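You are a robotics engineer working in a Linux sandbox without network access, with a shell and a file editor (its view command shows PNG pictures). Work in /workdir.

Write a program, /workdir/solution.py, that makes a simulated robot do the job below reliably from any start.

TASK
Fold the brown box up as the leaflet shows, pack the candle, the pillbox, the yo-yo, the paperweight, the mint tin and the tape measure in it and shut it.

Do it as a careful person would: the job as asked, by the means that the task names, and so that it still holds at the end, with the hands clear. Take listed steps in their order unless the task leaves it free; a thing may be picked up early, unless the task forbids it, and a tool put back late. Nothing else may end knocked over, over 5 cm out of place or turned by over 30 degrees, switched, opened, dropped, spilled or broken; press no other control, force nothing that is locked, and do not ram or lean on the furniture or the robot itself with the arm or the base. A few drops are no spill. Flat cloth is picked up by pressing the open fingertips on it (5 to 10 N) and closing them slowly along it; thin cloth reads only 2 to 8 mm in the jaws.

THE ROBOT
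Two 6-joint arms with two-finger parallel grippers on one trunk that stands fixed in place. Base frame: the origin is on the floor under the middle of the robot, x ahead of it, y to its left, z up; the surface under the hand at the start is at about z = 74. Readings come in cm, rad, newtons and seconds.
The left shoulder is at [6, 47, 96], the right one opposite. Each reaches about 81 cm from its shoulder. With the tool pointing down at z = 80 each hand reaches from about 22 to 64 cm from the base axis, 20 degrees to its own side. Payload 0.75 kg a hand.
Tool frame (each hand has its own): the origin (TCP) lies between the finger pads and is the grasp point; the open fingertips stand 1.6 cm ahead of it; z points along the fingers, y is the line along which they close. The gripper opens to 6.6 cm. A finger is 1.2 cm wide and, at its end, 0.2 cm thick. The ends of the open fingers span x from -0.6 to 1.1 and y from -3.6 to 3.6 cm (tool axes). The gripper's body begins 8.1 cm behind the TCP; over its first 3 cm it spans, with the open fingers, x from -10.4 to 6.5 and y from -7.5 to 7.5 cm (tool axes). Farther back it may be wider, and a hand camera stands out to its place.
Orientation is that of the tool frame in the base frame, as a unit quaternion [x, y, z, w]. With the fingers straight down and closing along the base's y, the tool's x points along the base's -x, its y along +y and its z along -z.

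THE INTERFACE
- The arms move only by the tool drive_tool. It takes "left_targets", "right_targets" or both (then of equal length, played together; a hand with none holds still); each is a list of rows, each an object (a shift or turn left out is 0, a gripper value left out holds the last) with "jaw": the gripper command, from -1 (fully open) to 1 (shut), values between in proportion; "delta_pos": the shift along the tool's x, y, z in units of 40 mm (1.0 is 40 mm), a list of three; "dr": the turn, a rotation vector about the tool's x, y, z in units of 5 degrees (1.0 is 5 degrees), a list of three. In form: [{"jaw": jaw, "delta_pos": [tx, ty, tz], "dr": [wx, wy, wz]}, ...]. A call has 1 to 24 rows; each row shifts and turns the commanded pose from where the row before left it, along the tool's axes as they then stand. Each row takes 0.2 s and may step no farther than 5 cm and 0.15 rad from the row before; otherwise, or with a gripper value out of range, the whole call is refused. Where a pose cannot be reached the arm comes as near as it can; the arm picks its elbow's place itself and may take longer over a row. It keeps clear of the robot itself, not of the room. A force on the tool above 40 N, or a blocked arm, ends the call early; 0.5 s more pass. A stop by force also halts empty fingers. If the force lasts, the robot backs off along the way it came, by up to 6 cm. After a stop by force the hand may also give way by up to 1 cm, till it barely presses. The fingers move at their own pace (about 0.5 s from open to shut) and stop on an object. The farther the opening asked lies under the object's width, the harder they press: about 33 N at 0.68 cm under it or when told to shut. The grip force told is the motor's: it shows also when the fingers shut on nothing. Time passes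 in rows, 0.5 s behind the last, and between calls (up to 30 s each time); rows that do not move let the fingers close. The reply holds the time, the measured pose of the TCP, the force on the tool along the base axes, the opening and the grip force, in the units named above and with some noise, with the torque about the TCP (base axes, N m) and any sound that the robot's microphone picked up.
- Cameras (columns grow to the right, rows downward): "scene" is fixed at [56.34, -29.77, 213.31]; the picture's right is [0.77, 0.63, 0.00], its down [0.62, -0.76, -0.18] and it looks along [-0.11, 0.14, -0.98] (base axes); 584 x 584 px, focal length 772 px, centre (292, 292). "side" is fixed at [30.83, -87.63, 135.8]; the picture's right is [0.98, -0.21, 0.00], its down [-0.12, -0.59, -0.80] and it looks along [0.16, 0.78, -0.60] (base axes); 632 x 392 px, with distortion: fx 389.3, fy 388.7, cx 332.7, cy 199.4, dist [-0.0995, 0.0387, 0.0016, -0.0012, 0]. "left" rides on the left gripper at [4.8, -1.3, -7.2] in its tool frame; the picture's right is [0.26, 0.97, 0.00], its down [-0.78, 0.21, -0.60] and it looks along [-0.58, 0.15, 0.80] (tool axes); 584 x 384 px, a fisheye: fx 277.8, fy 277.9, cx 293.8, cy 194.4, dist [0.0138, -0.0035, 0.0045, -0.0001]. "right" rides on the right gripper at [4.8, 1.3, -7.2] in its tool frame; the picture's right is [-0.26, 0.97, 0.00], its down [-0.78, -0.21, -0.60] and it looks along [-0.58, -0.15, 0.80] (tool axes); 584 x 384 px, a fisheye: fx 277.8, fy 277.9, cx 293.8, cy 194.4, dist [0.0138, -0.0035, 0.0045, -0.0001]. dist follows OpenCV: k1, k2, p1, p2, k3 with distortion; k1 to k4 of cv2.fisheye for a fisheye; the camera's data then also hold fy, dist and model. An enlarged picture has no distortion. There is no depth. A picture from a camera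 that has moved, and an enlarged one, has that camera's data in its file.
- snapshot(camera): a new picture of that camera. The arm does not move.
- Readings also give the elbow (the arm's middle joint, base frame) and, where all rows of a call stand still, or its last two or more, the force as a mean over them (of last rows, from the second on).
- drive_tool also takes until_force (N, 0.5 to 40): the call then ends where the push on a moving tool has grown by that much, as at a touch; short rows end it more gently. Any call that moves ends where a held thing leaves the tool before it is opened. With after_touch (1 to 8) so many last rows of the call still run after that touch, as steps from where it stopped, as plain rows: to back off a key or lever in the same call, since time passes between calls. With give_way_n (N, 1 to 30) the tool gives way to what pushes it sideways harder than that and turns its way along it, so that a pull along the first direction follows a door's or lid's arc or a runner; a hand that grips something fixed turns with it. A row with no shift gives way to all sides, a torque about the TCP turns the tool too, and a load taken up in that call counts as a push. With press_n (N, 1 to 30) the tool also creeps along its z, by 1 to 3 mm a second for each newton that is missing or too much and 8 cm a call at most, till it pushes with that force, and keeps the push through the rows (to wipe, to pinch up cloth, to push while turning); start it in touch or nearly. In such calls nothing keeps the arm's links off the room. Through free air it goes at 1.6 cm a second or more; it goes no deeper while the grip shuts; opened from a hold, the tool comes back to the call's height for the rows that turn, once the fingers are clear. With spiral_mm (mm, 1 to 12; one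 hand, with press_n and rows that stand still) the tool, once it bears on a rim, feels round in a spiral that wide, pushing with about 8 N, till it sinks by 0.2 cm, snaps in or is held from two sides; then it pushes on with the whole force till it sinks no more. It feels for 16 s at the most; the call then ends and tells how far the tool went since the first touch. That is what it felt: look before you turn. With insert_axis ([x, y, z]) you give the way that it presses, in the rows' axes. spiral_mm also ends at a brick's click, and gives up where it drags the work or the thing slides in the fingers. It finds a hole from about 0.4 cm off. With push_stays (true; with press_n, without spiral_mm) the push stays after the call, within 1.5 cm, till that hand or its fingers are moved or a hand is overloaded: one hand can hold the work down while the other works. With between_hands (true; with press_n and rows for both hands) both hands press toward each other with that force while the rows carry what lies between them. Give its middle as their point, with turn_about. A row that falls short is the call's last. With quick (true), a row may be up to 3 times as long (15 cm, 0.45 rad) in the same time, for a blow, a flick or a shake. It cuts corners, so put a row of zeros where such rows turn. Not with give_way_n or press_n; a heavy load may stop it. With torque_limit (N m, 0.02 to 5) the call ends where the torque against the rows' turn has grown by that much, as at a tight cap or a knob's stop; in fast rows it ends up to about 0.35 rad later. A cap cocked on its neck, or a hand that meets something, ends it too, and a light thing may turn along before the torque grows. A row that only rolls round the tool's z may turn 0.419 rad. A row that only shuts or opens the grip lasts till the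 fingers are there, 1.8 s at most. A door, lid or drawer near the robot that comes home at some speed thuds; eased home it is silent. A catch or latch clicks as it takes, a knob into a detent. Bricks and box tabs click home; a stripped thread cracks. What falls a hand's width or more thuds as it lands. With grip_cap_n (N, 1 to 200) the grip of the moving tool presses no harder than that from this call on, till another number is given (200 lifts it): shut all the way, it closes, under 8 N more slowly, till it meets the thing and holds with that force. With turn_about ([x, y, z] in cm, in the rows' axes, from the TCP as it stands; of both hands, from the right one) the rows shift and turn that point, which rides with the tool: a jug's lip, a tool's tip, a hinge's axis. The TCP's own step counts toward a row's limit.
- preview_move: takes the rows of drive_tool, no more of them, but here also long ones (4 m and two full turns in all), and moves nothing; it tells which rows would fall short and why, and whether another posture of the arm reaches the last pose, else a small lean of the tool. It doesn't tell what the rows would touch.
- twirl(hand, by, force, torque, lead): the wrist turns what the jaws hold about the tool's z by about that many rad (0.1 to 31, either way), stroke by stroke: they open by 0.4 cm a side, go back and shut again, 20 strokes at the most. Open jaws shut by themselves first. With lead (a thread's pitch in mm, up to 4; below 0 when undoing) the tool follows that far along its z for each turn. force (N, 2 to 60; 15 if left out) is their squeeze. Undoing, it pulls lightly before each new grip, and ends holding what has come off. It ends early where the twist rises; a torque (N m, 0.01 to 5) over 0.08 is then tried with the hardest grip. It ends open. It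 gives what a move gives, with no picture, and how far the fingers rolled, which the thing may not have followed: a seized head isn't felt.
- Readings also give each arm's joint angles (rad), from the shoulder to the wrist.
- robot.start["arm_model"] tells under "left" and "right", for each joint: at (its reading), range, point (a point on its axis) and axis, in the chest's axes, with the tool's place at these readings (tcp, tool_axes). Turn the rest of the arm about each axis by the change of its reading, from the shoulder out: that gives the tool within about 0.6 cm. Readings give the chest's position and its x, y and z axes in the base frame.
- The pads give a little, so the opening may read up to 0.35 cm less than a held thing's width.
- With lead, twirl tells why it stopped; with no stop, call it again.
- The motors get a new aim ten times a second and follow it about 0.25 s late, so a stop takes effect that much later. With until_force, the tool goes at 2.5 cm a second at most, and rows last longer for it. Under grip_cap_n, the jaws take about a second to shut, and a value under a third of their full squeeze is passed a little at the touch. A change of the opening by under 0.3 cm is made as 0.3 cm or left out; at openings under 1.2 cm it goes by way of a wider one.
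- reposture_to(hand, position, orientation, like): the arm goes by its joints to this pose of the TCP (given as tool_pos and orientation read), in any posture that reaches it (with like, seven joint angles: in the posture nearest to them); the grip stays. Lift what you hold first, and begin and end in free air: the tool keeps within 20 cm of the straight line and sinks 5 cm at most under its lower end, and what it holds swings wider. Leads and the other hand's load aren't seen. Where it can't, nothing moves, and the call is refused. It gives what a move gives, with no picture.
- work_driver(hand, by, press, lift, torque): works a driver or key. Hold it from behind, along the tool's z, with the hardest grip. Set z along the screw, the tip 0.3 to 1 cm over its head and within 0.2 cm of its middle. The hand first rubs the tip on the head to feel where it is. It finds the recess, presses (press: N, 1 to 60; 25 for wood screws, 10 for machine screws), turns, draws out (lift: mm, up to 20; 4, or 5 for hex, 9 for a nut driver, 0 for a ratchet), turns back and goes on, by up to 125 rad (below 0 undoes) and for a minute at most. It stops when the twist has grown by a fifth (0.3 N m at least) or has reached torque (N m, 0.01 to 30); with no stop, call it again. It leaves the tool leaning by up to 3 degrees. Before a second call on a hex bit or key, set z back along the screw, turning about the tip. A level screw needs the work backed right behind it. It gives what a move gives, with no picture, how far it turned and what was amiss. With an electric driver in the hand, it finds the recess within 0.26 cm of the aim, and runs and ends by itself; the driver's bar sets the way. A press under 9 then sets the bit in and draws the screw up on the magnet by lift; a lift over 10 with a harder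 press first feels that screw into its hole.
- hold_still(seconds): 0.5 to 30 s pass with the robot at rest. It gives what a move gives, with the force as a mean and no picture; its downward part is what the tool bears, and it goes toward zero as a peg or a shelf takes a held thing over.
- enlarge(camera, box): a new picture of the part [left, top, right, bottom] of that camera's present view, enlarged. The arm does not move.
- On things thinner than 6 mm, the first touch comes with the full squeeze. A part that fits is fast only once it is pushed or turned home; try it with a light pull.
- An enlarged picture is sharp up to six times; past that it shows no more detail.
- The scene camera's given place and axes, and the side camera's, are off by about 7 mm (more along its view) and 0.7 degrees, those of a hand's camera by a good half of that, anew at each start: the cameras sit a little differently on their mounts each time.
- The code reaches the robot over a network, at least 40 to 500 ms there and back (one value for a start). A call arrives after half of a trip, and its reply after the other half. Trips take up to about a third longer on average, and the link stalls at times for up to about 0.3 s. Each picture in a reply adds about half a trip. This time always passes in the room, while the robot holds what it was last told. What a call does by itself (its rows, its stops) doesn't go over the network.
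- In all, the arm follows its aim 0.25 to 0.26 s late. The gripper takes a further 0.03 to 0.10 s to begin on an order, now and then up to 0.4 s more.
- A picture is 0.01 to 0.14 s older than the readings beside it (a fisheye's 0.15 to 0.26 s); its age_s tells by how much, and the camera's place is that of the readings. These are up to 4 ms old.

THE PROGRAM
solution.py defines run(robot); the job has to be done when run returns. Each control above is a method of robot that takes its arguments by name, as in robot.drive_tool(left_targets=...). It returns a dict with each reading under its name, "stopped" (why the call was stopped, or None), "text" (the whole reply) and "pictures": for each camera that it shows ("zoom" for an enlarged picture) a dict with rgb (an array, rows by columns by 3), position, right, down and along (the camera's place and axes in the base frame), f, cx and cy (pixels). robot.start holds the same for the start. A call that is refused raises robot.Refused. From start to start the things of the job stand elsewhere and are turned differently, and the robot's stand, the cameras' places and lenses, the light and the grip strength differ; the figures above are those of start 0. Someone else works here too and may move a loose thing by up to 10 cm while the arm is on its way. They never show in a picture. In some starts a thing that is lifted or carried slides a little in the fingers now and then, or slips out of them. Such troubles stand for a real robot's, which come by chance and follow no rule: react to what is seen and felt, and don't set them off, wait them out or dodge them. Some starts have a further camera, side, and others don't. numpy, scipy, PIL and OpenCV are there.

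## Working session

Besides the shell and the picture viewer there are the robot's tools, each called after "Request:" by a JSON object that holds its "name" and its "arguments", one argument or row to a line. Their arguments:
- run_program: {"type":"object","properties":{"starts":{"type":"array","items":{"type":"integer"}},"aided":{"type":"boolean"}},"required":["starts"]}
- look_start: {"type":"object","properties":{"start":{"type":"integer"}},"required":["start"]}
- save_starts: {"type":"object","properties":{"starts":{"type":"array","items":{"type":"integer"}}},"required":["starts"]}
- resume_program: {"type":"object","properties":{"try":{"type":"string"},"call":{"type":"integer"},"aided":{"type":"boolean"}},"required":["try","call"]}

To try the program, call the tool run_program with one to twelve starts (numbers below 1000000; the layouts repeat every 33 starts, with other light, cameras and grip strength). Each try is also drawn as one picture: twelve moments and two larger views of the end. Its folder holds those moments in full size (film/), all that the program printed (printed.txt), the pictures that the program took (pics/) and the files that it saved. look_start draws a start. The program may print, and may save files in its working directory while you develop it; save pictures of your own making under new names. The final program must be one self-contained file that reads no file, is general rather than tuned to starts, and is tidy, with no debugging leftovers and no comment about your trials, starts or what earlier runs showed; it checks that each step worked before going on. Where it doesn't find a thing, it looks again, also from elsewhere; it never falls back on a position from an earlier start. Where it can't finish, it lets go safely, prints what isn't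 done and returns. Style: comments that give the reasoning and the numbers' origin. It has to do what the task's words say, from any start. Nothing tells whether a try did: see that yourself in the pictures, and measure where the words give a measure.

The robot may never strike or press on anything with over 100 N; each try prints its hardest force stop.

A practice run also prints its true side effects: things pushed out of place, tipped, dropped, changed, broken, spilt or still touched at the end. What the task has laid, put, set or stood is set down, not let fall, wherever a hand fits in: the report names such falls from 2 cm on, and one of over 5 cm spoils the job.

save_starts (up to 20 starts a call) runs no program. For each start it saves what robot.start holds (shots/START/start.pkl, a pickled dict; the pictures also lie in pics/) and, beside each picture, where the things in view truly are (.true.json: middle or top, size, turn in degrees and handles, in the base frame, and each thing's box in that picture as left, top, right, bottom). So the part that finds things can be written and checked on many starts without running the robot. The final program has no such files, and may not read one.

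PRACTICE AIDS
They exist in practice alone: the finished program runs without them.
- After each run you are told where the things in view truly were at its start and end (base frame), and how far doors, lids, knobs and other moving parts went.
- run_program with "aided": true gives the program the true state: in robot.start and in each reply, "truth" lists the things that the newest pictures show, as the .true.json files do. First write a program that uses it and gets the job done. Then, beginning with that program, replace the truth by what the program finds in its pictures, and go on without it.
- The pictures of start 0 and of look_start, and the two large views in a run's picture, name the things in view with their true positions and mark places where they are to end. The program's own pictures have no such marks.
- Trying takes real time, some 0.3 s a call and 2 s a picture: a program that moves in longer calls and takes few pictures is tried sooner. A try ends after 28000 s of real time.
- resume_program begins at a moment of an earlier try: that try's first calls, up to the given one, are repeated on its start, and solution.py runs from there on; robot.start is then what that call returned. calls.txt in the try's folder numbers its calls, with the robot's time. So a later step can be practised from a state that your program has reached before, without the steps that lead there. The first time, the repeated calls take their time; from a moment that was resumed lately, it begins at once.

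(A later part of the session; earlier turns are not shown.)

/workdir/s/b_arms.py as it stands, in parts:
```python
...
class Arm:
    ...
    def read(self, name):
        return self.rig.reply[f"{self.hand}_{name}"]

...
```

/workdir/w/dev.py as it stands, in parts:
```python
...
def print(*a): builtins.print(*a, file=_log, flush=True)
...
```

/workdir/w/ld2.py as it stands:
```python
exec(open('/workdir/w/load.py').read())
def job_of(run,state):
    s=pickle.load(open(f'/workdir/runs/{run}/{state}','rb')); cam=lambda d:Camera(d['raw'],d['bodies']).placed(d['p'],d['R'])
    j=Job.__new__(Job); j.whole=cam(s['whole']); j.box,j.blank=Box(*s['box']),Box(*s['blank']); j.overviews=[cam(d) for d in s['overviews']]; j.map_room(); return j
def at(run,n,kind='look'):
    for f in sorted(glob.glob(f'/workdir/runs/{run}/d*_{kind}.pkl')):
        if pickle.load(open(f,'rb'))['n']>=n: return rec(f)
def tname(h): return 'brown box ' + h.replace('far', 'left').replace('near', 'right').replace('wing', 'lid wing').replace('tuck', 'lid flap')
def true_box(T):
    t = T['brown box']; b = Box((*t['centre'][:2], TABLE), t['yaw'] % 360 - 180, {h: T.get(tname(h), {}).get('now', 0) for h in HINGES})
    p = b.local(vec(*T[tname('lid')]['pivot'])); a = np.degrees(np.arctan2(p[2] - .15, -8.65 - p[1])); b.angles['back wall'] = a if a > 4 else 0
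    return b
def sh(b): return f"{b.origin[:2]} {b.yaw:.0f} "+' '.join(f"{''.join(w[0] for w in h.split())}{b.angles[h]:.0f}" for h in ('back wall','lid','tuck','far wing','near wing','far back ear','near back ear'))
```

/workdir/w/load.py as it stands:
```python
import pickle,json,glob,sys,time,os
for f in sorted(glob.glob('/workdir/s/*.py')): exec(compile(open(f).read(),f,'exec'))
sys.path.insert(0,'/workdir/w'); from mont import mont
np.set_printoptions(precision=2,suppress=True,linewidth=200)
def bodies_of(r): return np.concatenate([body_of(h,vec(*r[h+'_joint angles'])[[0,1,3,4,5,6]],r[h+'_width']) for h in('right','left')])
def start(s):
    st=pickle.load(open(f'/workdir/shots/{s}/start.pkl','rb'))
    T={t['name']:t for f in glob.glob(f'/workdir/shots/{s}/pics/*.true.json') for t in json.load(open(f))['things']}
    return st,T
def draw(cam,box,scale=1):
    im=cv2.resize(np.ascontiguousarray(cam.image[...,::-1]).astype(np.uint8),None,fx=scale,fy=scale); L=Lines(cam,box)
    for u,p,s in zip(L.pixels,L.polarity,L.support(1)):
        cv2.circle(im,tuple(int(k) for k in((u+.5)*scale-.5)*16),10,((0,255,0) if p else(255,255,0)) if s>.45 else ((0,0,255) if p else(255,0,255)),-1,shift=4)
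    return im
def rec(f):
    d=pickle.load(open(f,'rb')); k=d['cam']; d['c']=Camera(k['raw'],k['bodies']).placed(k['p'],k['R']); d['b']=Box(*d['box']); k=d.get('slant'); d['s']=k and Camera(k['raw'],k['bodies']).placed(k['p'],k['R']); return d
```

View /workdir/w/m.png

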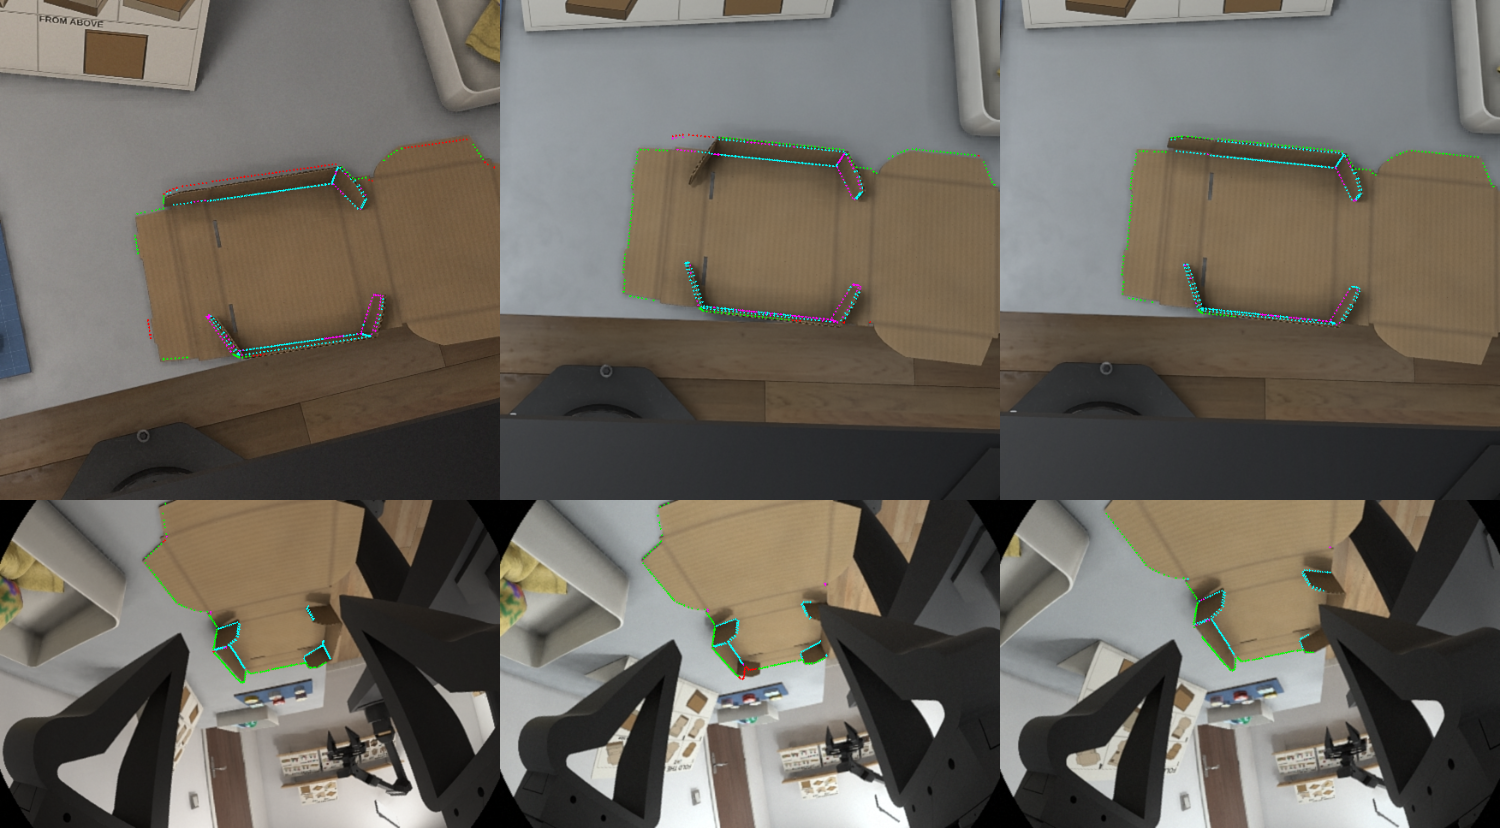

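```bash
cd /workdir; cat s/d_cam.py; cat s/h_pack.py
```

```text
# ------------------------------------------------------------------------------------------------- cameras

class Camera:
    """A picture with the lens and the pose of the camera that took it."""

    def __init__(self, picture, bodies, room=None):
        self.image, self.bodies, self.room = np.asarray(picture["rgb"], np.float32), bodies, room
        smooth = blur(self.image, 0.8)
        self.features = np.dstack([warmth(smooth), lightness(smooth)])
        self.p = vec(*picture["position"])
        u, _, v = np.linalg.svd(np.c_[picture["right"], picture["down"], picture["along"]])
        self.R = u @ v
        self.focal = vec(picture["f"], picture.get("fy", picture["f"]))
        self.centre = vec(picture["cx"], picture["cy"]) - 0.5       # pixel centres lie at whole numbers
        self.fisheye = picture.get("model") == "fisheye"
        self.dist = vec(*picture.get("dist", [0] * 5))
        self.size = vec(*self.image.shape[1::-1])

    def placed(self, p, R):
        other = copy.copy(self)
        other.p, other.R = p, R
        return other

    def misses(self, points):
        """Which points lie outside the picture or behind the robot."""
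        return ~self.shows(self.project(points)) | hidden_by(self.bodies, self.p, points)

    def on_table(self, pixels):
        """Which pixels look at the table; against the wooden floor beyond its edge, card does not show."""
        rays = self.rays(pixels)
        return self.room is None or self.room.support(self.p + rays * (TABLE - self.p[2]) / rays[..., 2:]) > 0

    def widening(self, angle):
        return 1 + np.polyval(self.dist[3::-1], angle ** 2) * angle ** 2

    def project(self, points):
        v = (points - self.p) @ self.R
        if self.fisheye:
            off_axis = np.hypot(v[..., :1], v[..., 1:2]) + 1e-9
            angle = np.arctan2(off_axis, v[..., 2:])
            return v[..., :2] / off_axis * angle * self.widening(angle) * self.focal + self.centre
        return v[..., :2] / np.maximum(v[..., 2:], 1e-3) * self.focal + self.centre

    def rays(self, pixels):
        v = (pixels - self.centre) / self.focal
        if not self.fisheye:
            return unit(np.concatenate([v, np.ones_like(v[..., :1])], -1)) @ self.R.T
        angle = radius = np.linalg.norm(v, axis=-1, keepdims=True) + 1e-9
        for _ in range(4):
            angle = radius / self.widening(angle)
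        return np.concatenate([v / radius * np.sin(angle), np.cos(angle)], -1) @ self.R.T

    def shows(self, pixels, border=3):
        return ((pixels > border) & (pixels < self.size - 1 - border)).all(-1)

    def frame_round(self, points, spare=12):
        """The square part of the picture that holds these points."""
        pixels = self.project(points)
        low, high = pixels.min(0) - spare, pixels.max(0) + spare
        half = min(max((high - low).max(), self.size[0] / 6), self.size.min()) / 2
        middle = np.clip((low + high) / 2, half, self.size - half)
        return np.r_[middle - half, middle + half]


def sample(image, pixels, outside=0.0):
    """Bilinear samples at an array of pixel places of two or more dimensions."""
    return cv2.remap(image, pixels[..., 0].astype(np.float32), pixels[..., 1].astype(np.float32),
                     cv2.INTER_LINEAR, borderMode=cv2.BORDER_CONSTANT, borderValue=(outside,) * 3)


def blur(image, sigma):
    return cv2.GaussianBlur(image, (0, 0), sigma)


def disc(radius):
    return cv2.getStructuringElement(cv2.MORPH_ELLIPSE, (2 * radius + 1,) * 2)


def morph(mask, operation, radius):
    return cv2.morphologyEx(mask.astype(np.uint8), operation, disc(radius)) > 0


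def warmth(image):
    """Red against blue, free of brightness: about 0.6 on card, 0 on the table and the robot, below on blue."""
    return np.log((image[..., 0] + 8) / (image[..., 2] + 8))


def lightness(image):
    return np.log(image.mean(-1) + 8)


class Grid:
    """A level raster in the base frame; its rows run along y and its columns along x."""

    def __init__(self, low, high, cell):
        self.low, self.cell = vec(*low), cell
        self.xy = np.stack(np.meshgrid(*(np.arange(a, b, cell, float) for a, b in zip(low, high))), -1)

    def points(self, z):
        return np.concatenate([self.xy, np.full_like(self.xy[..., :1], z)], -1)

    def cells(self, points):
        return (points[..., :2] - self.low) / self.cell

    def look_up(self, values, points):
        cells = np.clip(np.round(self.cells(points)), 0, vec(*self.xy.shape[1::-1]) - 1).astype(int)
        return values[cells[..., 1], cells[..., 0]]

    def view(self, camera, z):
        """The picture as seen from straight above, true for whatever lies at height z."""
        points = self.points(z)
        pixels = camera.project(points)
        pixels_per_cell = self.cell * camera.focal[0] / np.linalg.norm(points.mean((0, 1)) - camera.p)
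        return sample(blur(camera.image, max(0.4 * pixels_per_cell, 0.5)), pixels)

    def distance_to(self, mask):
        """Signed distance in cm, negative inside the mask."""
        def outside(k):
            return cv2.distanceTransform((~k).astype(np.uint8), cv2.DIST_L2, 5)

        return np.clip((outside(mask) - outside(~mask)) * self.cell, -50, 50)


# -------------------------------------------------------------------------------------- finding the things

def regular(count, radius):
    """Corners of a regular polygon with a side facing along x; `radius` is that of its inscribed circle."""
    angles = (np.arange(count) + 0.5) * 360 / count
    return np.c_[cos(angles), sin(angles)] * radius / cos(180 / count)


def trace(corners, spacing):
    """Points along a counter-clockwise polygon, and the outward normal at each."""
    points, normals = [], []
    for a, b in zip(corners, np.roll(corners, -1, 0)):
        count = int(np.linalg.norm(b - a) / spacing) + 1
        points += [a + (b - a) * (k + 0.5) / count for k in range(count)]
        normals += [unit(vec(b[1] - a[1], a[0] - b[0]))] * count
    return np.array(points), np.array(normals)


class Kind(NamedTuple):
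    """One of the things to pack, with its measured size. The fingers close along its x, across its width."""
    name: str
    width: float
    length: float
    height: float
    face: np.ndarray        # the clearest outline on its top
    period: int             # turn after which that outline looks the same; 0 for a round one
    marks: tuple            # whether the face is printed and whether it has a red ring: 1 yes, -1 no, 0 either
    cell: tuple             # its place on the box's floor


# The cells leave about 1 cm between neighbours and to the lid's wings, and 2 cm for a finger between the rows
# and along the front and the back. The tape measure's length allows for its tab at either end.
KINDS = (Kind("candle", 4.6, 4.6, 2.6, regular(24, 2.36), 0, (-1, 0), (-6.2, -3.3)),
         Kind("pillbox", 3.9, 3.9, 1.8, regular(24, 1.94), 0, (1, -1), (-6.4, 3.1)),
         Kind("yo-yo", 5.0, 5.0, 2.6, regular(24, 1.98), 0, (1, 1), (-0.5, -3.9)),
         Kind("paperweight", 4.5, 5.2, 2.0, regular(6, 2.25), 60, (1, -1), (-0.9, 2.9)),
         Kind("mint tin", 4.2, 5.6, 1.7, regular(4, 1) * (1.93, 2.66), 180, (1, -1), (5.7, -3.5)),
         Kind("tape measure", 5.0, 6.0, 1.7, regular(24, 2.46), 0, (1, -1), (5.5, 2.7)))


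class Thing(NamedTuple):
    kind: Kind
    foot: np.ndarray        # the point under its middle on the surface that bears it
    heading: float          # direction of its x
    tilt: float = 0.0       # by how much it is tipped about its x, after a fall

    def rim(self):
        """Points round the edges of its top and its underside."""
        face, half = self.kind.face, self.kind.height / 2
        corners = face * self.kind.width / 2 / face[:, 0].max()
        edge = np.r_[corners, trace(corners, 1.0)[0]]
        body = np.array([(x, y, z) for x, y in edge for z in (-half, half)]) @ turn(X, self.tilt).T
        return self.foot + (body - body[:, 2].min() * UP) @ turn(UP, self.heading).T

    def height(self):
        return np.ptp(self.rim()[:, 2])

    def crosswise(self):
        """The same thing, to be taken by its ends."""
        kind = self.kind._replace(width=self.kind.length, length=self.kind.width, face=self.kind.face[::-1, ::-1])
        return Thing(kind, self.foot, self.heading + 90)


class TopView:
    """A picture laid flat at the height of the things' tops, in which their outlines are sought."""
    CELL, REACH = 0.125, 40     # the templates reach so many cells from their middle

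    def __init__(self, camera, low, high, z):
        self.camera, self.grid, self.z = camera, Grid(low, high, self.CELL), z
        self.image = blur(self.grid.view(camera, z), 0.7)
        log = np.log(self.image + 8)
        # Edges as complex numbers of twice their direction, so that it is all one which side is the lighter,
        # and of size 1 on their crests unless they are fainter than 0.15 a cm.
        dy, dx = np.gradient(log, self.CELL, axis=(0, 1))
        edges = ((dx + 1j * dy) ** 2).mean(-1)
        strength = np.sqrt(abs(edges)).astype(np.float32)
        self.edges = edges / (strength + 1e-6) / (cv2.dilate(strength, disc(1)) + 0.15)
        # The plain candle mottles by under 0.011 and the prints by over 0.022. Card is 0.3 redder than green,
        # the yo-yo's ring 0.42 or more.
        mottle = blur(abs(blur(log, 1) - blur(log, 4)).mean(-1), 4)
        ring = self.correlate(log[..., 0] - log[..., 1], trace(regular(24, 2.2), 0.05)[0])
        self.marks = np.dstack([(mottle - 0.016) / (mottle + 0.016), np.clip((ring - 0.38) / 0.15, -1, 1)])

    def correlate(self, image, points, weights=1.0):
        """At every cell the weighted mean of the image at these points round it."""
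        kernel = np.zeros((2 * self.REACH + 1,) * 2, np.float32)
        cells = np.round(points / self.CELL).astype(int) + self.REACH
        np.add.at(kernel, (cells[:, 1], cells[:, 0]), weights / len(points))
        return cv2.filter2D(np.ascontiguousarray(image, np.float32), -1, kernel, borderType=cv2.BORDER_CONSTANT)

    def bears_out(self, points, normals):
        """For every cell how well the edges round it follow this outline, up to 1."""
        wanted = (normals @ (1, 1j)) ** 2
        return sum(self.correlate(part(self.edges), points, part(wanted)) for part in (np.real, np.imag))

    def match(self, kind):
        """For every cell how well the kind's face fits there, and at which heading it does."""
        headings = np.arange(0, kind.period or 1, 5)
        scores = [self.bears_out(*trace(kind.face @ turn(UP, heading)[:2, :2].T, 0.05)) for heading in headings]
        unlike = sum(map(abs, kind.marks)) - self.marks @ kind.marks
        return np.max(scores, 0) * (1 - 0.15 * unlike), headings[np.argmax(scores, 0)]

    def foot_under(self, cell, height, support):
        """Where a thing stands if a point of it, so high over its foot, shows in this cell."""
        seen = vec(*self.grid.xy[cell], self.z)
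        sight, ground = seen - self.camera.p, support(seen)
        return vec(*(self.camera.p + sight * (ground + height - self.camera.p[2]) / sight[2])[:2], ground)

    def find(self, kinds, allowed, support):
        """The things that show, by name; `support` gives the height of the surface under a point."""
        matches = {kind.name: self.match(kind) for kind in kinds}
        free, found, kinds = allowed.copy(), {}, list(kinds)
        while kinds:
            kind = max(kinds, key=lambda k: (matches[k.name][0] * free).max())      # the surest match goes first
            kinds = [other for other in kinds if other is not kind]
            score, heading = matches[kind.name]
            cell = np.unravel_index((score * free).argmax(), free.shape)
            if score[cell] * free[cell] > 0.57:      # the things score 0.65 or more, stray edges up to 0.55
                free &= np.linalg.norm(self.grid.xy - self.grid.xy[cell], axis=-1) > 3.2
                found[kind.name] = Thing(kind, self.foot_under(cell, kind.height, support), heading[cell])
        return found

    def find_fallen(self, kind, allowed, support):
        """The likeliest place and attitude of a thing that does not show its face, and how well they fit.

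        It is known by its silhouette, and by not being of the colour of the card or the board."""
        warm, light = warmth(self.image) - self.camera.room.neutral, lightness(self.image) - self.camera.room.light
        ground = (warm < -0.25) | ((abs(warm - CARD_WARMTH) < 0.25) & (light < 0))
        sight, level = self.grid.points(self.z).mean((0, 1)) - self.camera.p, Thing(kind, 0 * UP, 0)
        attitudes = [level._replace(heading=heading) for heading in range(0, kind.period or 1, 10)] + [
            way._replace(heading=heading, tilt=tilt) for way in [level] + [level.crosswise()] * bool(kind.period)
            for tilt in (30, 60, 90) for heading in range(0, 180 if tilt == 90 else 360, 15)]
        best = (-np.inf, None)
        for thing in attitudes:
            rim = thing.rim() - thing.height() / 2 * UP
            silhouette = cv2.convexHull((rim - rim[:, 2:] * sight / sight[2])[:, :2].astype(np.float32))[:, 0]
            inside = np.concatenate([trace(silhouette * k, 0.3)[0] for k in (0.3, 0.55, 0.8)])
            # The weakest of its four sides counts extra, or any straight edge would do for half of it.
            sides = [self.bears_out(*side) for side in zip(*(np.array_split(k, 4) for k in trace(silhouette, 0.05)))]
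            score = (np.mean(sides, 0) + np.min(sides, 0) - 0.8 * self.correlate(ground, inside)) * allowed
            cell = np.unravel_index(score.argmax(), score.shape)
            if score[cell] > best[0]:
                best = score[cell], thing._replace(foot=self.foot_under(cell, thing.height() / 2, support))
        return best[::-1]


# ------------------------------------------------------------------------------------------------- packing

PITCHES = np.arange(-50, 51, 5)     # a hand reaches farther by leaning about its closing line
HEADINGS = np.arange(0, 360, 15)
PADS = 1.05                         # how high over a thing's foot the middle of the pads holds it


def grips_on(foot, headings, pitches):
    """Tool places and axes, by heading and pitch, for a grip on the thing whose foot is given."""
    R = turn(UP, headings)[:, None] @ np.c_[Y, X, -UP] @ turn(Y, pitches)
    return foot + PADS * UP - R @ vec(0.25, 0, TIP - 0.6), R


def grip_on(foot, heading, pitch):
    return Pose(*(k[0, 0] for k in grips_on(foot, [heading], [pitch])))


def turn_between(a, b, period=360):
    return (b - a + period / 2) % period - period / 2


def cell_of(box, kind):
    return box.point(vec(*kind.cell, CARD))


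class Move(NamedTuple):
    hand: str
    pick: Pose
    raised: Pose
    over: Pose
    put: Pose
    packs: bool     # whether it ends in the box


class Transfer:
    """Plans how a thing gets to its cell: at once, or to a stop from which the right hand can take it on.
< truncated lines 308-313 >
...lf.thing, self.kind = job, thing, thing.kind
        clutter = np.concatenate([job.box.edges()] + [other.rim() for other in others])
        self.clutter = clutter[clutter[:, 2] > TABLE + 0.6]
        # A thing that is tipped is taken at the height of its middle, by the ends of the line it is tipped about.
        self.hang = thing.height() / 2 - PADS if thing.tilt else 0.0
        self.foot = thing.foot + self.hang * UP
        self.headings = thing.heading + np.arange(0, 360, 180 if thing.tilt else self.kind.period or 15)
        self.opening = min(self.kind.width + (0.9 if job.box.holds(thing.foot) else 2), WIDE)
        self.doubt = sum((0.3 * (abs(turn_between(k, self.headings, 180)) < 35) for k in shunned), 0 * self.headings)
        self.picks = {hand: self.room_at(hand, self.foot, self.headings, self.opening) for hand in SIDE}

    def room_at(self, hand, foot, headings, opening=None):
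        """By heading and pitch, the room that arm and hand have there; to set the thing down if no opening."""
        p, R = grips_on(foot, headings, PITCHES)
        near = self.clutter[np.linalg.norm(self.clutter - foot, axis=1) < 15]
        x, y, z = np.moveaxis((near - p[..., None, :]) @ R, -1, 0)
        # The fingers are wedges that thicken by these slopes from their tips; the gripper's body follows them.
        back, span = TIP - z, (opening or self.kind.width + 0.8) / 2 + 0.15
        fingers = np.maximum.reduce([-0.2 - 0.355 * back - x, x - 0.75 - 0.22 * back,
                                     abs(y) - span - 0.44 * back, -back])
        body = np.maximum.reduce([abs(x + 2.1) - 8.6, abs(y) - 7.5, 8.2 - back])
        room = np.minimum(fingers, body).min(-1, initial=9)
        if opening is None:
            beside = abs((near - foot) @ turn(UP, headings))[..., :2] - vec(self.kind.width, self.kind.length) / 2
            room = np.minimum(room, beside.max(-1).min(-1, initial=9)[:, None])
        outline = outline_of(p, R)
        tall = self.job.room.clearance(np.maximum(outline, (-np.inf, -np.inf, TABLE + THING_TOP + 1))).min(-1)
        over_board = outline[..., HAND_OUTLINE[:, 2] < 0, 2].min(-1) - TABLE - BOARD_TOP
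        arm = np.minimum(ease(hand, p, R), 3 * over_board - 1)
        return np.minimum.reduce([room, tall / 2 + 0.1, np.where(arm > 0, 0.3 + arm / 3, arm - 1)])

    def best(self, hand, feet, headings, worth, packs, tip=0):
        """The roomiest move to one of the places; `worth` caps the merit of each place and heading.

        On its way the hand may pitch by `tip`, and the thing with it."""
        picks = np.array([np.interp(PITCHES - tip, PITCHES, row, -9, -9) for row in self.picks[hand]])
        if picks.max() < -0.5 or not len(feet):
            return None
        puts = np.minimum([self.room_at(hand, foot, headings) for foot in feet], worth[..., None])
        room = np.minimum(picks[:, None, None], puts)
        twist = abs(turn_between(self.headings[:, None], headings))
        merit = room - abs(PITCHES - tip) / 100 - (twist / 900 + self.doubt[:, None])[:, None, :, None]
        # A wall gives way by half a cm. Into the box the hand leans less, since it is less exact when it leans.
        merit[(room < -0.5) | (packs & (abs(PITCHES) > 25))] = -np.inf
        for index in np.argsort(-merit, axis=None)[:min(300, np.isfinite(merit).sum())]:
            taken, place, left, pitch = np.unravel_index(index, merit.shape)
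            pick = grip_on(self.foot, self.headings[taken], PITCHES[pitch] - tip)
            put = grip_on(feet[place], headings[left], PITCHES[pitch])
            # It is carried just clear of what lies along its way, so that it cannot fall far.
            way = np.linspace(self.foot, feet[place], 12)
            beneath = np.linalg.norm((self.clutter[:, None] - way)[..., :2], axis=-1).min(1) < 6
            height = self.clutter[beneath, 2].max(initial=TABLE + BOARD_TOP) + 1.2 + 1.5 * self.hang
            raised, over = pick.shifted((height - way[0, 2]) * UP), put.shifted((height - way[-1, 2]) * UP)
            if reaches(hand, self.job.arms[hand].straight(raised, over, put, start=pick), -0.3):
                return Move(hand, pick.opened(self.opening), raised, over, put, packs)
        return None

    def stops(self):
        """Free, level places on the table or the board, where both hands come near."""
        room = self.job.room
        feet = Grid((24, -24), (54, 24), 2).points(TABLE).reshape(-1, 3)
        off_board = room.grid.look_up(room.off_board, feet)
        feet[:, 2] += BOARD_TOP * (off_board < 0)
        x, y, _ = self.job.box.local(feet).T
        apart = np.linalg.norm((feet[:, None] - self.clutter)[..., :2], axis=-1).min(1)
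        return feet[(abs(off_board) > 3.3) & (room.support(feet) > 4) & (apart > 5)
                    & ((y > HALF_DEPTH) | (abs(x) > HALF_WIDTH))]

    def laying_flat(self):
        """A move to a stop for a thing that is tipped. On its edge, it has to be turned till it falls over."""
        feet = self.stops()
        near = 0.6 - 0.01 * np.linalg.norm(feet - self.foot, axis=1, keepdims=True)
        moves = (self.best(hand, feet, HEADINGS, near, False, tip)
                 for tip in ((60, -60, 45, -45) if self.thing.tilt == 90 else (0,)) for hand in SIDE)
        return next(filter(None, moves), None)

    def way_out(self, least):
        """For a thing with less than the least room for the fingers: poses that press on its top and slide it
        to where there is more, if possible to its cell."""
        now, cell = max(room.max() for room in self.picks.values()), cell_of(self.job.box, self.kind)
        if now >= least:
            return None
        feet = np.r_[[cell], self.foot + Grid((-3, -3), (3.1, 3.1), 1).points(0).reshape(-1, 3) @ self.job.box.R.T]
        ways = np.linspace(self.foot, feet, 9)
        apart = np.linalg.norm((ways[..., None, :] - self.clutter)[..., :2], axis=-1).min(-1)
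        feet = feet[apart.min(0) > min(apart[0, 0], self.kind.length / 2) - 0.3]
        room = np.array([self.room_at("right", foot, self.headings, self.opening).max() for foot in feet])
        best = np.argmax(np.minimum(room, 0.3) - 0.03 * np.linalg.norm(feet - cell, axis=1))
        tops = [foot + (self.kind.height - 0.45) * UP for foot in (self.foot, feet[best])]
        merit = np.min([self.room_at("right", top, HEADINGS, 1.5) for top in tops], 0) - abs(PITCHES) / 30
        heading, pitch = np.unravel_index(merit.argmax(), merit.shape)
        if room[best] < now + 0.2 or merit.max() < -0.5:
            return None
        return [grip_on(top, HEADINGS[heading], PITCHES[pitch]).opened(1.5) for top in tops]

    def plan(self):
        if self.thing.tilt:
            return self.laying_flat()
        box = self.job.box
        cell, across = cell_of(box, self.kind), box.yaw + vec(90, -90)
        # It may stand a little off its cell where a neighbour crowds it.
        nudges = np.array([(x, y, 0) for x in (0, -0.35, 0.35) for y in (0, -0.3, 0.3)])
        cells, worth = cell + nudges @ box.R.T, 0.6 - 0.5 * np.linalg.norm(nudges, axis=1)[:, None]
        by_ends = self.kind.width > self.kind.length
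        for hand in SIDE:
            move = not by_ends and self.best(hand, cells, across, worth, True)
            if move:
                return move
        feet, into_cell = self.stops(), np.max([self.room_at("right", k, across) for k in cells], (0, 1))
        fits = (into_cell > -0.5) & (abs(PITCHES) <= 25)
        onward = np.array([(np.minimum(self.room_at("right", foot, HEADINGS, WIDE), into_cell + 1)
                            - abs(PITCHES) / 50)[:, fits].max(1, initial=-9) for foot in feet])
        alike = range(90 * by_ends, 360, self.kind.period or 15)
        onward = np.max([np.roll(onward.reshape(-1, len(HEADINGS)), k // 15, 1) for k in alike], 0)
        useful = onward.max(1) > 0
        for hand in ("left", "right"):
            move = self.best(hand, feet[useful], HEADINGS, onward[useful], False)
            if move:
                return move
        return None


class Pack(Step):
    """Each try looks for the things anew and makes one move."""
    tries = 32
    SQUEEZE = 15        # several times what the heaviest thing needs, and harmless to the tin

    def __init__(self):
        self.waiting, self.loose = list(KINDS), True
        self.set_in, self.unseen = set(), []
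        self.shunned = {kind.name: [] for kind in KINDS}
        self.failures = {kind.name: 0 for kind in KINDS}
        stop = vec(-2, HALF_DEPTH + 6.5, 0)
        self.wants = [Need("right", {k: [grip_on(vec(*kind.cell, CARD), k, 0) for kind in KINDS] for k in (90, -90)}),
                      Need("right", {k: [grip_on(stop, k, 0)] for k in (0, 90, 180, 270)}),
                      Need("left", {(k, pitch): [grip_on(stop, k, pitch)]
                                    for k in (0, 45, 180, 225) for pitch in (-20, 0, 20)})]

    @property
    def name(self):
        return "packing the " + ", the ".join(kind.name for kind in self.waiting or KINDS)

    def done(self, job):
        return not self.waiting

    def will_do(self, job):
        return not self.loose

    def needs(self, box):
        return self.wants

    def run(self, job):
        things = job.find_things()
        inside = {name for name, thing in things.items() if job.box.holds(thing.foot) and not thing.tilt}
        # A thing that fell into the box is set down anew, wherever it landed.
        self.waiting = [kind for kind in KINDS if kind.name not in self.set_in & inside
                        or np.linalg.norm(things[kind.name].foot - cell_of(job.box, kind)) > 0.9]
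        self.loose = len(inside) < len(KINDS)
        # What is tipped goes first, and what has failed again and again goes last.
        for name in sorted((kind.name for kind in self.waiting if kind.name in things),
                           key=lambda k: (self.failures[k] // 3, not things[k].tilt)):
            thing, others = things[name], [thing for other, thing in things.items() if other != name]
            self.failures[name] += 1
            for thing in [thing] + [thing.crosswise()] * (thing.kind.period == 180 and not thing.tilt):
                transfer = Transfer(job, thing, others, self.shunned[name])
                poses = name in inside and transfer.way_out(0.3 if self.failures[name] > 1 else -0.2)
                if poses:
                    self.slide(job, *poses)
                    return
                move = transfer.plan()
                if move:
                    self.bring(job, thing, self.take(job, thing, move))
                    self.failures[name] = 0
                    return
        if self.waiting:
            raise Snag("no way is found to the things that are left")

    @staticmethod
    def slide(job, start, end):
        arm = job.right
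        job.travel(arm, start.shifted(5 * UP))
        job.glance()
        arm.line(start.shifted(0.8 * UP), step=1.5)
        arm.settle(0.15, 2)
        arm.line(start, step=0.5)
        arm.bear(17)
        arm.line(end, step=0.6)
        arm.settle(0.2, 2)
        arm.unload(rise=0.5)
        arm.line(end.shifted(5 * UP))

    def confirm(self, job, thing, move):
        """Returns the move, corrected by what the hand's camera sees from close by."""
        kind, spot = thing.kind, thing.foot[:2]
        view = TopView(job.hand_view(job.arms[move.hand])[0], spot - 7, spot + 7, thing.foot[2] + kind.height)
        seen = view.find([kind], np.linalg.norm(view.grid.xy - spot, axis=-1) < 1.2, lambda point: thing.foot[2])
        if seen:
            seen = seen[kind.name]
            twist = turn(UP, np.clip(turn_between(thing.heading, seen.heading, kind.period or 1), -10, 10))
            pick, raised = (k.turned(twist, thing.foot).shifted(seen.foot - thing.foot) for k in move[1:3])
            return move._replace(pick=pick, raised=raised)
        if not any(np.linalg.norm(thing.foot - foot) < 0.5 for foot in self.unseen):
            self.unseen.append(thing.foot)      # if the scene camera sees it there again, it is believed
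            raise Snag(f"the {kind.name} is not where it was")
        return move

    def take(self, job, thing, move):
        arm, kind = job.arms[move.hand], thing.kind
        job.travel(arm, move.pick.shifted(4.8 * UP))
        if not thing.tilt:
            move = self.confirm(job, thing, move)
        self.shunned[kind.name].append(np.degrees(np.arctan2(move.pick.R[1, 1], move.pick.R[0, 1])))
        top = thing.height() / 2 + PADS if thing.tilt else kind.height
        self.lower(arm, move.pick, top + 0.3, top - 1.3)
        miss = arm.grip(0, cap=self.SQUEEZE) - kind.width
        if not (abs(miss) < 0.9 if thing.tilt else -0.5 < miss < 0.25):
            raise Snag(f"the grip on the {kind.name} is amiss")
        self.shunned[kind.name].pop()
        self.set_in.discard(kind.name)
        return move

    @staticmethod
    def lower(arm, pose, clear, probe):
        """Go down from `clear` over the pose; at `probe` over it, a hand that met something has only touched it."""
        arm.line(pose.shifted(clear * UP), step=1.5)
        arm.settle(0.1, 2)
        arm.line(pose.shifted(probe * UP), step=0.8)
        if arm.pose().p[2] > arm.goal.p[2] + 0.45:
            raise Snag("something is in the way")
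        arm.line(pose, step=0.5)

    def bring(self, job, thing, move):
        arm, kind, over, put = job.arms[move.hand], thing.kind, move.over, move.put
        arm.loaded = True
        try:
            arm.line(move.raised, step=1.5)
            for _ in range(3):
                arm.line(over, step=2)
                before = job.box
                if not (move.packs and job.box_has_moved()):
                    break
                over, put = (job.world(before.own(k)) for k in (over, put))
            self.set_down(arm, thing, put)
        except Snag:
            if arm.read("width") > kind.width - 1:      # it is still held, and goes back to where it stood
                arm.line(arm.goal.shifted((over.p - arm.goal.p) * UP), move.raised, step=2)
                self.set_down(arm, thing, move.pick.opened(None))
            raise
        finally:
            arm.loaded = False
        if move.packs:
            self.set_in.add(kind.name)

    def set_down(self, arm, thing, pose):
        kind = thing.kind
        if thing.tilt:
            # It meets the table with an edge and turns flat between the pads, or else holds the hand up.
            for rise in np.arange(2.4, -0.1, -0.4):
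                arm.line(pose.shifted(rise * UP), step=1.2)
                if arm.pose().p[2] > arm.goal.p[2] + 0.6:
                    break
        else:
            self.lower(arm, pose.shifted(-0.1 * UP), 3.4, 1.0)
        if arm.read("width") < kind.width - 1:
            raise Snag(f"the {kind.name} has slipped")
        arm.loaded = False
        arm.grip(min(kind.width + 0.8, WIDE), cap=self.SQUEEZE)
        arm.line(pose.shifted(5 * UP), step=1.2)
```

```bash
cd /workdir; grep -n "" runs/098_start32/out.txt | sed -n '/packing/,$p' | head -70
```

```text
74:STEP 663 packing the candle, the pillbox, the yo-yo, the paperweight, the mint tin, the tape measure
75:  carry to [ 37. -11.] 4.0
76:  look 674 t1226 [ 37.2 -10.8] 4 K80 fbe92 nbe90 nw88
77:  things cand pill yo-y pape mint tape
78:  move 676 candle left [30.4 22.9] -> [32.1  4.1] pitch 5 
79:     seen [ 0.   -0.12] w 4.49
80:  look 697 t1264 [ 37.2 -10.8] 4 K70 nw96
81:  things cand pill yo-y pape mint tape
82:  move 699 candle right [31.9  4.1] -> [ 31.4 -14.5] pitch 0 packs
83:Stopped (the candle is not where it was); looking again.
84:  look 712 t1295 [ 37.2 -10.8] 3 
85:  things cand pill yo-y pape mint tape
86:  move 713 candle right [31.9  4.1] -> [ 31.4 -14.2] pitch 0 packs
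87:     seen [0. 0.] w 4.48
88:  look 737 t1336 [ 37.2 -10.8] 3 
89:  things cand[-6.1 -3. ] pill yo-y pape mint tape
90:  move 738 pillbox left [39.2 21.7] -> [31.  -8.1] pitch 15 packs
91:     seen [-0.12 -0.25] w 3.76
92:  look 761 t1377 [ 37.2 -10.9] 4 
93:  things cand[-6.1 -2.9] pill[-6.1  3.1] yo-y pape mint tape
94:  move 763 yo-yo left [31.6 31.9] -> [32.1  3.8] pitch 5 
95:     seen [-0.12 -0.12] w 4.81
96:  look 783 t1415 [ 37.2 -10.9] 3 
97:  things cand[-6.1 -2.9] pill[-6.1  3.1] yo-y pape mint tape
98:  move 785 yo-yo right [31.9  4.2] -> [ 36.7 -14.9] pitch 0 packs
99:     seen [ 0.   -0.12] w 4.86
100:  look 808 t1458 [ 37.2 -10.9] 4 
101:  things cand[-6.1 -2.9] pill[-6.1  3.2] yo-y[-0.5 -3.8] pape mint tape
102:  move 809 paperweight left [40.5 30.7] -> [31.9  3.8] pitch 0 
103:     seen [-0.02  0.14] w 4.46
104:  look 830 t1495 [ 37.2 -10.9] 4 
105:  things cand[-6.1 -2.9] pill[-6.1  3.2] yo-y[-0.5 -3.8] pape mint tape
106:  move 832 paperweight right [32.  4.] -> [35.9 -8.1] pitch 0 packs
107:     seen [ 0.   -0.12] w 4.46
108:  look 856 t1538 [ 37.2 -10.9] 4 
109:  things cand[-6.1 -2.9] pill[-6.1  3.2] yo-y[-0.5 -3.8] pape[-1.   2.9] mint tape
110:  move 857 mint tin left [32.8 40.6] -> [32.1  4.4] pitch 15 
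111:     seen [ 0.12 -0.25] w 4.13
112:  look 876 t1574 [ 37.2 -10.9] 4 
113:  things cand[-6.1 -2.9] pill[-6.1  3.2] yo-y[-0.5 -3.8] pape[-1.   2.9] mint tape
114:  move 884 mint tin right [32.1  3.7] -> [32.1  4.2] pitch 0 
115:     seen [0. 0.] w 4.13
116:  look 909 t1655 [ 37.2 -10.9] 4 
117:  things cand[-6.1 -2.9] pill[-6.1  3.2] yo-y[-0.5 -3.8] pape[-1.   2.9] mint tape
118:  move 915 mint tin right [32.6  4.5] -> [32.1  4.2] pitch 0 
119:     seen [0. 0.] w 4.12
120:  look 940 t1729 [ 37.2 -10.9] 3 
121:  things cand[-6.1 -2.9] pill[-6.1  3.2] yo-y[-0.5 -3.8] pape[-1.   2.9] mint tape
122:  move 946 mint tin right [32.6  4.1] -> [32.1  4.2] pitch 0 
123:     seen [0. 0.] w 4.12
124:  look 970 t1804 [ 37.2 -10.9] 3 
125:  things cand[-6.1 -2.9] pill[-6.1  3.2] yo-y[-0.5 -3.8] pape[-1.   2.9] mint tape
126:  move 976 mint tin right [32.5  4.2] -> [32.1  4.2] pitch 0 
127:     seen [0. 0.] w 4.12
128:  look 1001 t1881 [ 37.2 -10.9] 4 
129:  things cand[-6.1 -2.9] pill[-6.1  3.2] yo-y[-0.5 -3.8] pape[-1.   2.9] mint tape
130:  move 1007 mint tin right [32.5  4.1] -> [32.1  4.2] pitch 0 
131:     seen [0. 0.] w 4.12
132:  look 1032 t1958 [ 37.2 -10.9] 4 
133:  things cand[-6.1 -2.9] pill[-6.1  3.2] yo-y[-0.5 -3.8] pape[-1.   2.9] mint tape
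134:  move 1038 mint tin right [32.6  4.1] -> [32.1  4.2] pitch 0 
135:     seen [0. 0.] w 4.12
136:  look 1063 t2033 [ 37.2 -10.9] 4 
137:  things cand[-6.1 -2.9] pill[-6.1  3.2] yo-y[-0.5 -3.8] pape[-1.   2.9] mint tape
138:  move 1069 mint tin right [32.5  4.2] -> [32.1  4.2] pitch 0 
139:     seen [0. 0.] w 4.12
140:  look 1093 t2106 [ 37.2 -10.9] 4 
141:  things cand[-6.1 -2.9] pill[-6.1  3.2] yo-y[-0.5 -3.8] pape[-1.   2.9] mint tape
142:  move 1099 mint tin right [32.6  4.2] -> [32.1  4.2] pitch 0 
143:     seen [0. 0.] w 4.12
```

```bash
cd /workdir; cat > w/t31.py <<'E'
exec(open("/workdir/w/ld2.py").read())
run='098_start32'
fs=sorted(glob.glob(f'/workdir/runs/{run}/d*_things.pkl'))
ims=[]
for f in fs:
    d=rec(f)
    if 875<d['n']<950:
        print(f,d['n']); ims.append(cv2.resize(d['c'].image[...,::-1].astype(np.uint8),(500,500)))
hs=[rec(f) for f in sorted(glob.glob(f'/workdir/runs/{run}/d*_hand.pkl'))]
for d in hs:
    if d['n']>850 and d['n']<1000: print(d['n'],d['thing'])
cv2.imwrite('/workdir/w/m.png',np.hstack(ims))
E
python3 w/t31.py; cat w/mock.py | head -120
```

```text
/workdir/runs/098_start32/d059_things.pkl 884
/workdir/runs/098_start32/d062_things.pkl 915
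/workdir/runs/098_start32/d065_things.pkl 946
864 ('mint tin', array([32.75, 40.61, 74.9 ]), np.int64(175))
893 ('mint tin', array([32.14,  3.7 , 74.  ]), 345)
924 ('mint tin', array([32.64,  4.45, 74.  ]), 165)
954 ('mint tin', array([32.64,  4.08, 74.  ]), 165)
985 ('mint tin', array([32.52,  4.2 , 74.  ]), 165)
exec(open('/workdir/w/load.py').read())
DEAD_BAND=DEAD_BAND*0; DEAD_BAND_PER_SAG=DEAD_BAND; SOFTNESS=SOFTNESS*0
class Robot:
    class Refused(Exception): pass
    def __init__(s,st):
        s.start=st; s.r=dict(st); s.t=0; s.n=0; s.worst={}; s.gaps={}; s.tag=''; s.room=None
    def drive_tool(s,quick=False,grip_cap_n=None,**k):
        (key,rows),=k.items(); h=key[:-8]; p,R=s.cmd[h]; assert 1<=len(rows)<=24
        for r in rows:
            d=vec(*r['delta_pos'])*4; w=np.radians(vec(*r['dr'])*5); m=3 if quick else 1; assert np.linalg.norm(d)<=5*m and np.linalg.norm(w)<=.15*m
            p=p+R@d; R=R@spin(w); e=ease(h,p,R); c=s.room.clearance(outline_of(p,R)).min() if s.room else 9
            o=s.worst.get(s.tag,(9,9)); s.worst[s.tag]=(min(o[0],e),min(o[1],c))
            oh='left' if h=='right' else 'right'; g=gap_between(body_of(h,inverse(h,p,R),(1-r['jaw'])*3.3),body_of(oh,inverse(oh,*s.cmd[oh]),s.r[oh+'_width'])); s.gaps[s.tag]=min(s.gaps.get(s.tag,9),g)
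        s.cmd[h]=(p,R); q=inverse(h,p,R); q=q+sag_of(h,q); p,R=forward(h,q)[:2]; s.t+=.2*len(rows)+.8; s.n+=1
        s.r.update({h+'_tool_pos':p,h+'_orientation':Rotation.from_matrix(R).as_quat(),h+'_joint angles':np.insert(q,2,0),h+'_width':max((1-r['jaw'])*3.3,5.3*(s.tag[:4]=='Fold' and r['jaw']==1 and grip_cap_n!=20)),h+'_ft_force':[0,0,35],'stopped':None,'text':'','time_s':s.t}); return s.r
    def hold_still(s,seconds): s.t+=seconds; return s.r
class Mock(Job):
    def note(s,t): pass
    def survey(s):
        t=s.T['brown box']; s.box=s.blank=Box((*t['centre'][:2],74),t['yaw']%360-180); s.overviews=[s.whole]; s.map_room(); s.rig.robot.room=s.room
    def calibrate(s,arm):
        ps=[eased(arm.hand,s.world(k),spare=1) for k in view_poses(arm.hand)]; ok=[p for p in ps if s.room.ease(arm.hand,p.p,p.R)>=0]; s.log.append(f'cal{len(ok)}'); s.rig.robot.tag='cal'
        for p in ok: s.travel(arm,p)
    def box_has_moved(s): return False
    def find_things(s):
        if not hasattr(s,'things'): s.things={k.name:Thing(k,vec(*s.T[k.name]['centre'][:2],74.9),s.T[k.name]['yaw']+90*(k.period==60)) for k in KINDS}
        s.things={n:(t._replace(foot=cell_of(s.box,t.kind),heading=s.box.yaw+90) if n in s.step.set_in else t) for n,t in s.things.items()}
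        return dict(s.things)
    def way(s,need):
        w=super().way(need); e=place_of(s.room,s.box).ease(need.hand,need.ways[w])[0]
        if e<0: s.log.append(f'[{s.rig.robot.tag} {e:.1f}]')
        return w
    def work_through(s,step,later):
        s.step=step; s.rig.robot.tag=type(step).__name__[:6]+''.join(w[0] for w in step.name.split()[-3:]); super().work_through(step,later)
    def look(s,hinges=(),earlier=None):
        s.clear_view(s.surround(1),s.right); A=s.box.angles; st=getattr(s,'step',None)
        if not hinges: return
        if isinstance(st,Fold): h=hinges[0]; A[h]=17 if A[h]<9 else 37 if A[h]<30 and st.bend_to>100 else st.wanted+6
        elif isinstance(st,Ear): A[hinges[1]]=65
        elif isinstance(st,RaiseFront): A.update({'front wall':41,'wall top':30})
        elif isinstance(st,RollFront): A.update(ROLLED); s.rig.clicks=2
        elif isinstance(st,BackEars): A.update({h:92 for h in hinges})
        elif isinstance(st,RaiseBack): A['back wall']=30
        elif isinstance(st,Shut): A.update({'back wall':90,'lid':90})
_c=Carry.run
def cr(self,job,place):
    job.log.append(f'{job.rig.robot.tag}>({place.origin[0]:.0f},{place.origin[1]:.0f},{place.yaw:.0f})'); t=job.rig.robot.tag; job.rig.robot.tag='carry'; _c(self,job,place); job.rig.robot.tag=t
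Carry.run=cr
def take(self,job,thing,move):
    a=job.arms[move.hand]; job.travel(a,move.pick.shifted(4.8*UP)); a.line(move.pick); a.line(move.raised,move.over,move.put); a.line(move.put.shifted(5*UP))
    R=move.put.R@move.pick.R.T; foot=move.put.p+R@(thing.foot-move.pick.p); old=job.things[thing.kind.name]; job.things[thing.kind.name]=Thing(old.kind,foot,old.heading+np.degrees(rotation_vector(R)[2]))
    job.log.append(f"{thing.kind.name[0]}{move.hand[0].upper()}{np.degrees(np.arccos(min(-move.pick.R[2,2],1))):.0f}"+('' if move.packs else f'({foot[0]:.0f},{foot[1]:.0f})'))
    if move.packs: self.set_in.add(thing.kind.name)
_pl=Transfer.plan
Pack.take=take; Pack.bring=lambda *a:None; Pack.tries=15
if __name__=='__main__':
  for n in map(int,sys.argv[1:]):
    st,T=start(n); r=Robot(st); j=Mock(r); j.T=T; r.cmd={a.hand:a.sent[:2] for a in j.rig.arms}; j.log=[]; t0=time.time(); j.run()
    print(n,f't{r.t:.0f} n{r.n} cpu{time.time()-t0:.0f}',' '.join(k for k in j.log if k!='cal8' and not re.match('[cpymt][LR]',k)),'maxpitch',max([int(re.match(r'..(\d+)',k)[1]) for k in j.log if re.match(r'[cpymt][LR]\d',k)],default=-1),'| BAD',' '.join(f'{k}:{a:.1f}/{b:.1f}' for k,(a,b) in r.worst.items() if a<-.8 or b<0 and k[:4]!='Pack'),'| GAP',' '.join(f'{k}:{g:.1f}' for k,g in r.gaps.items() if g<0))
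```

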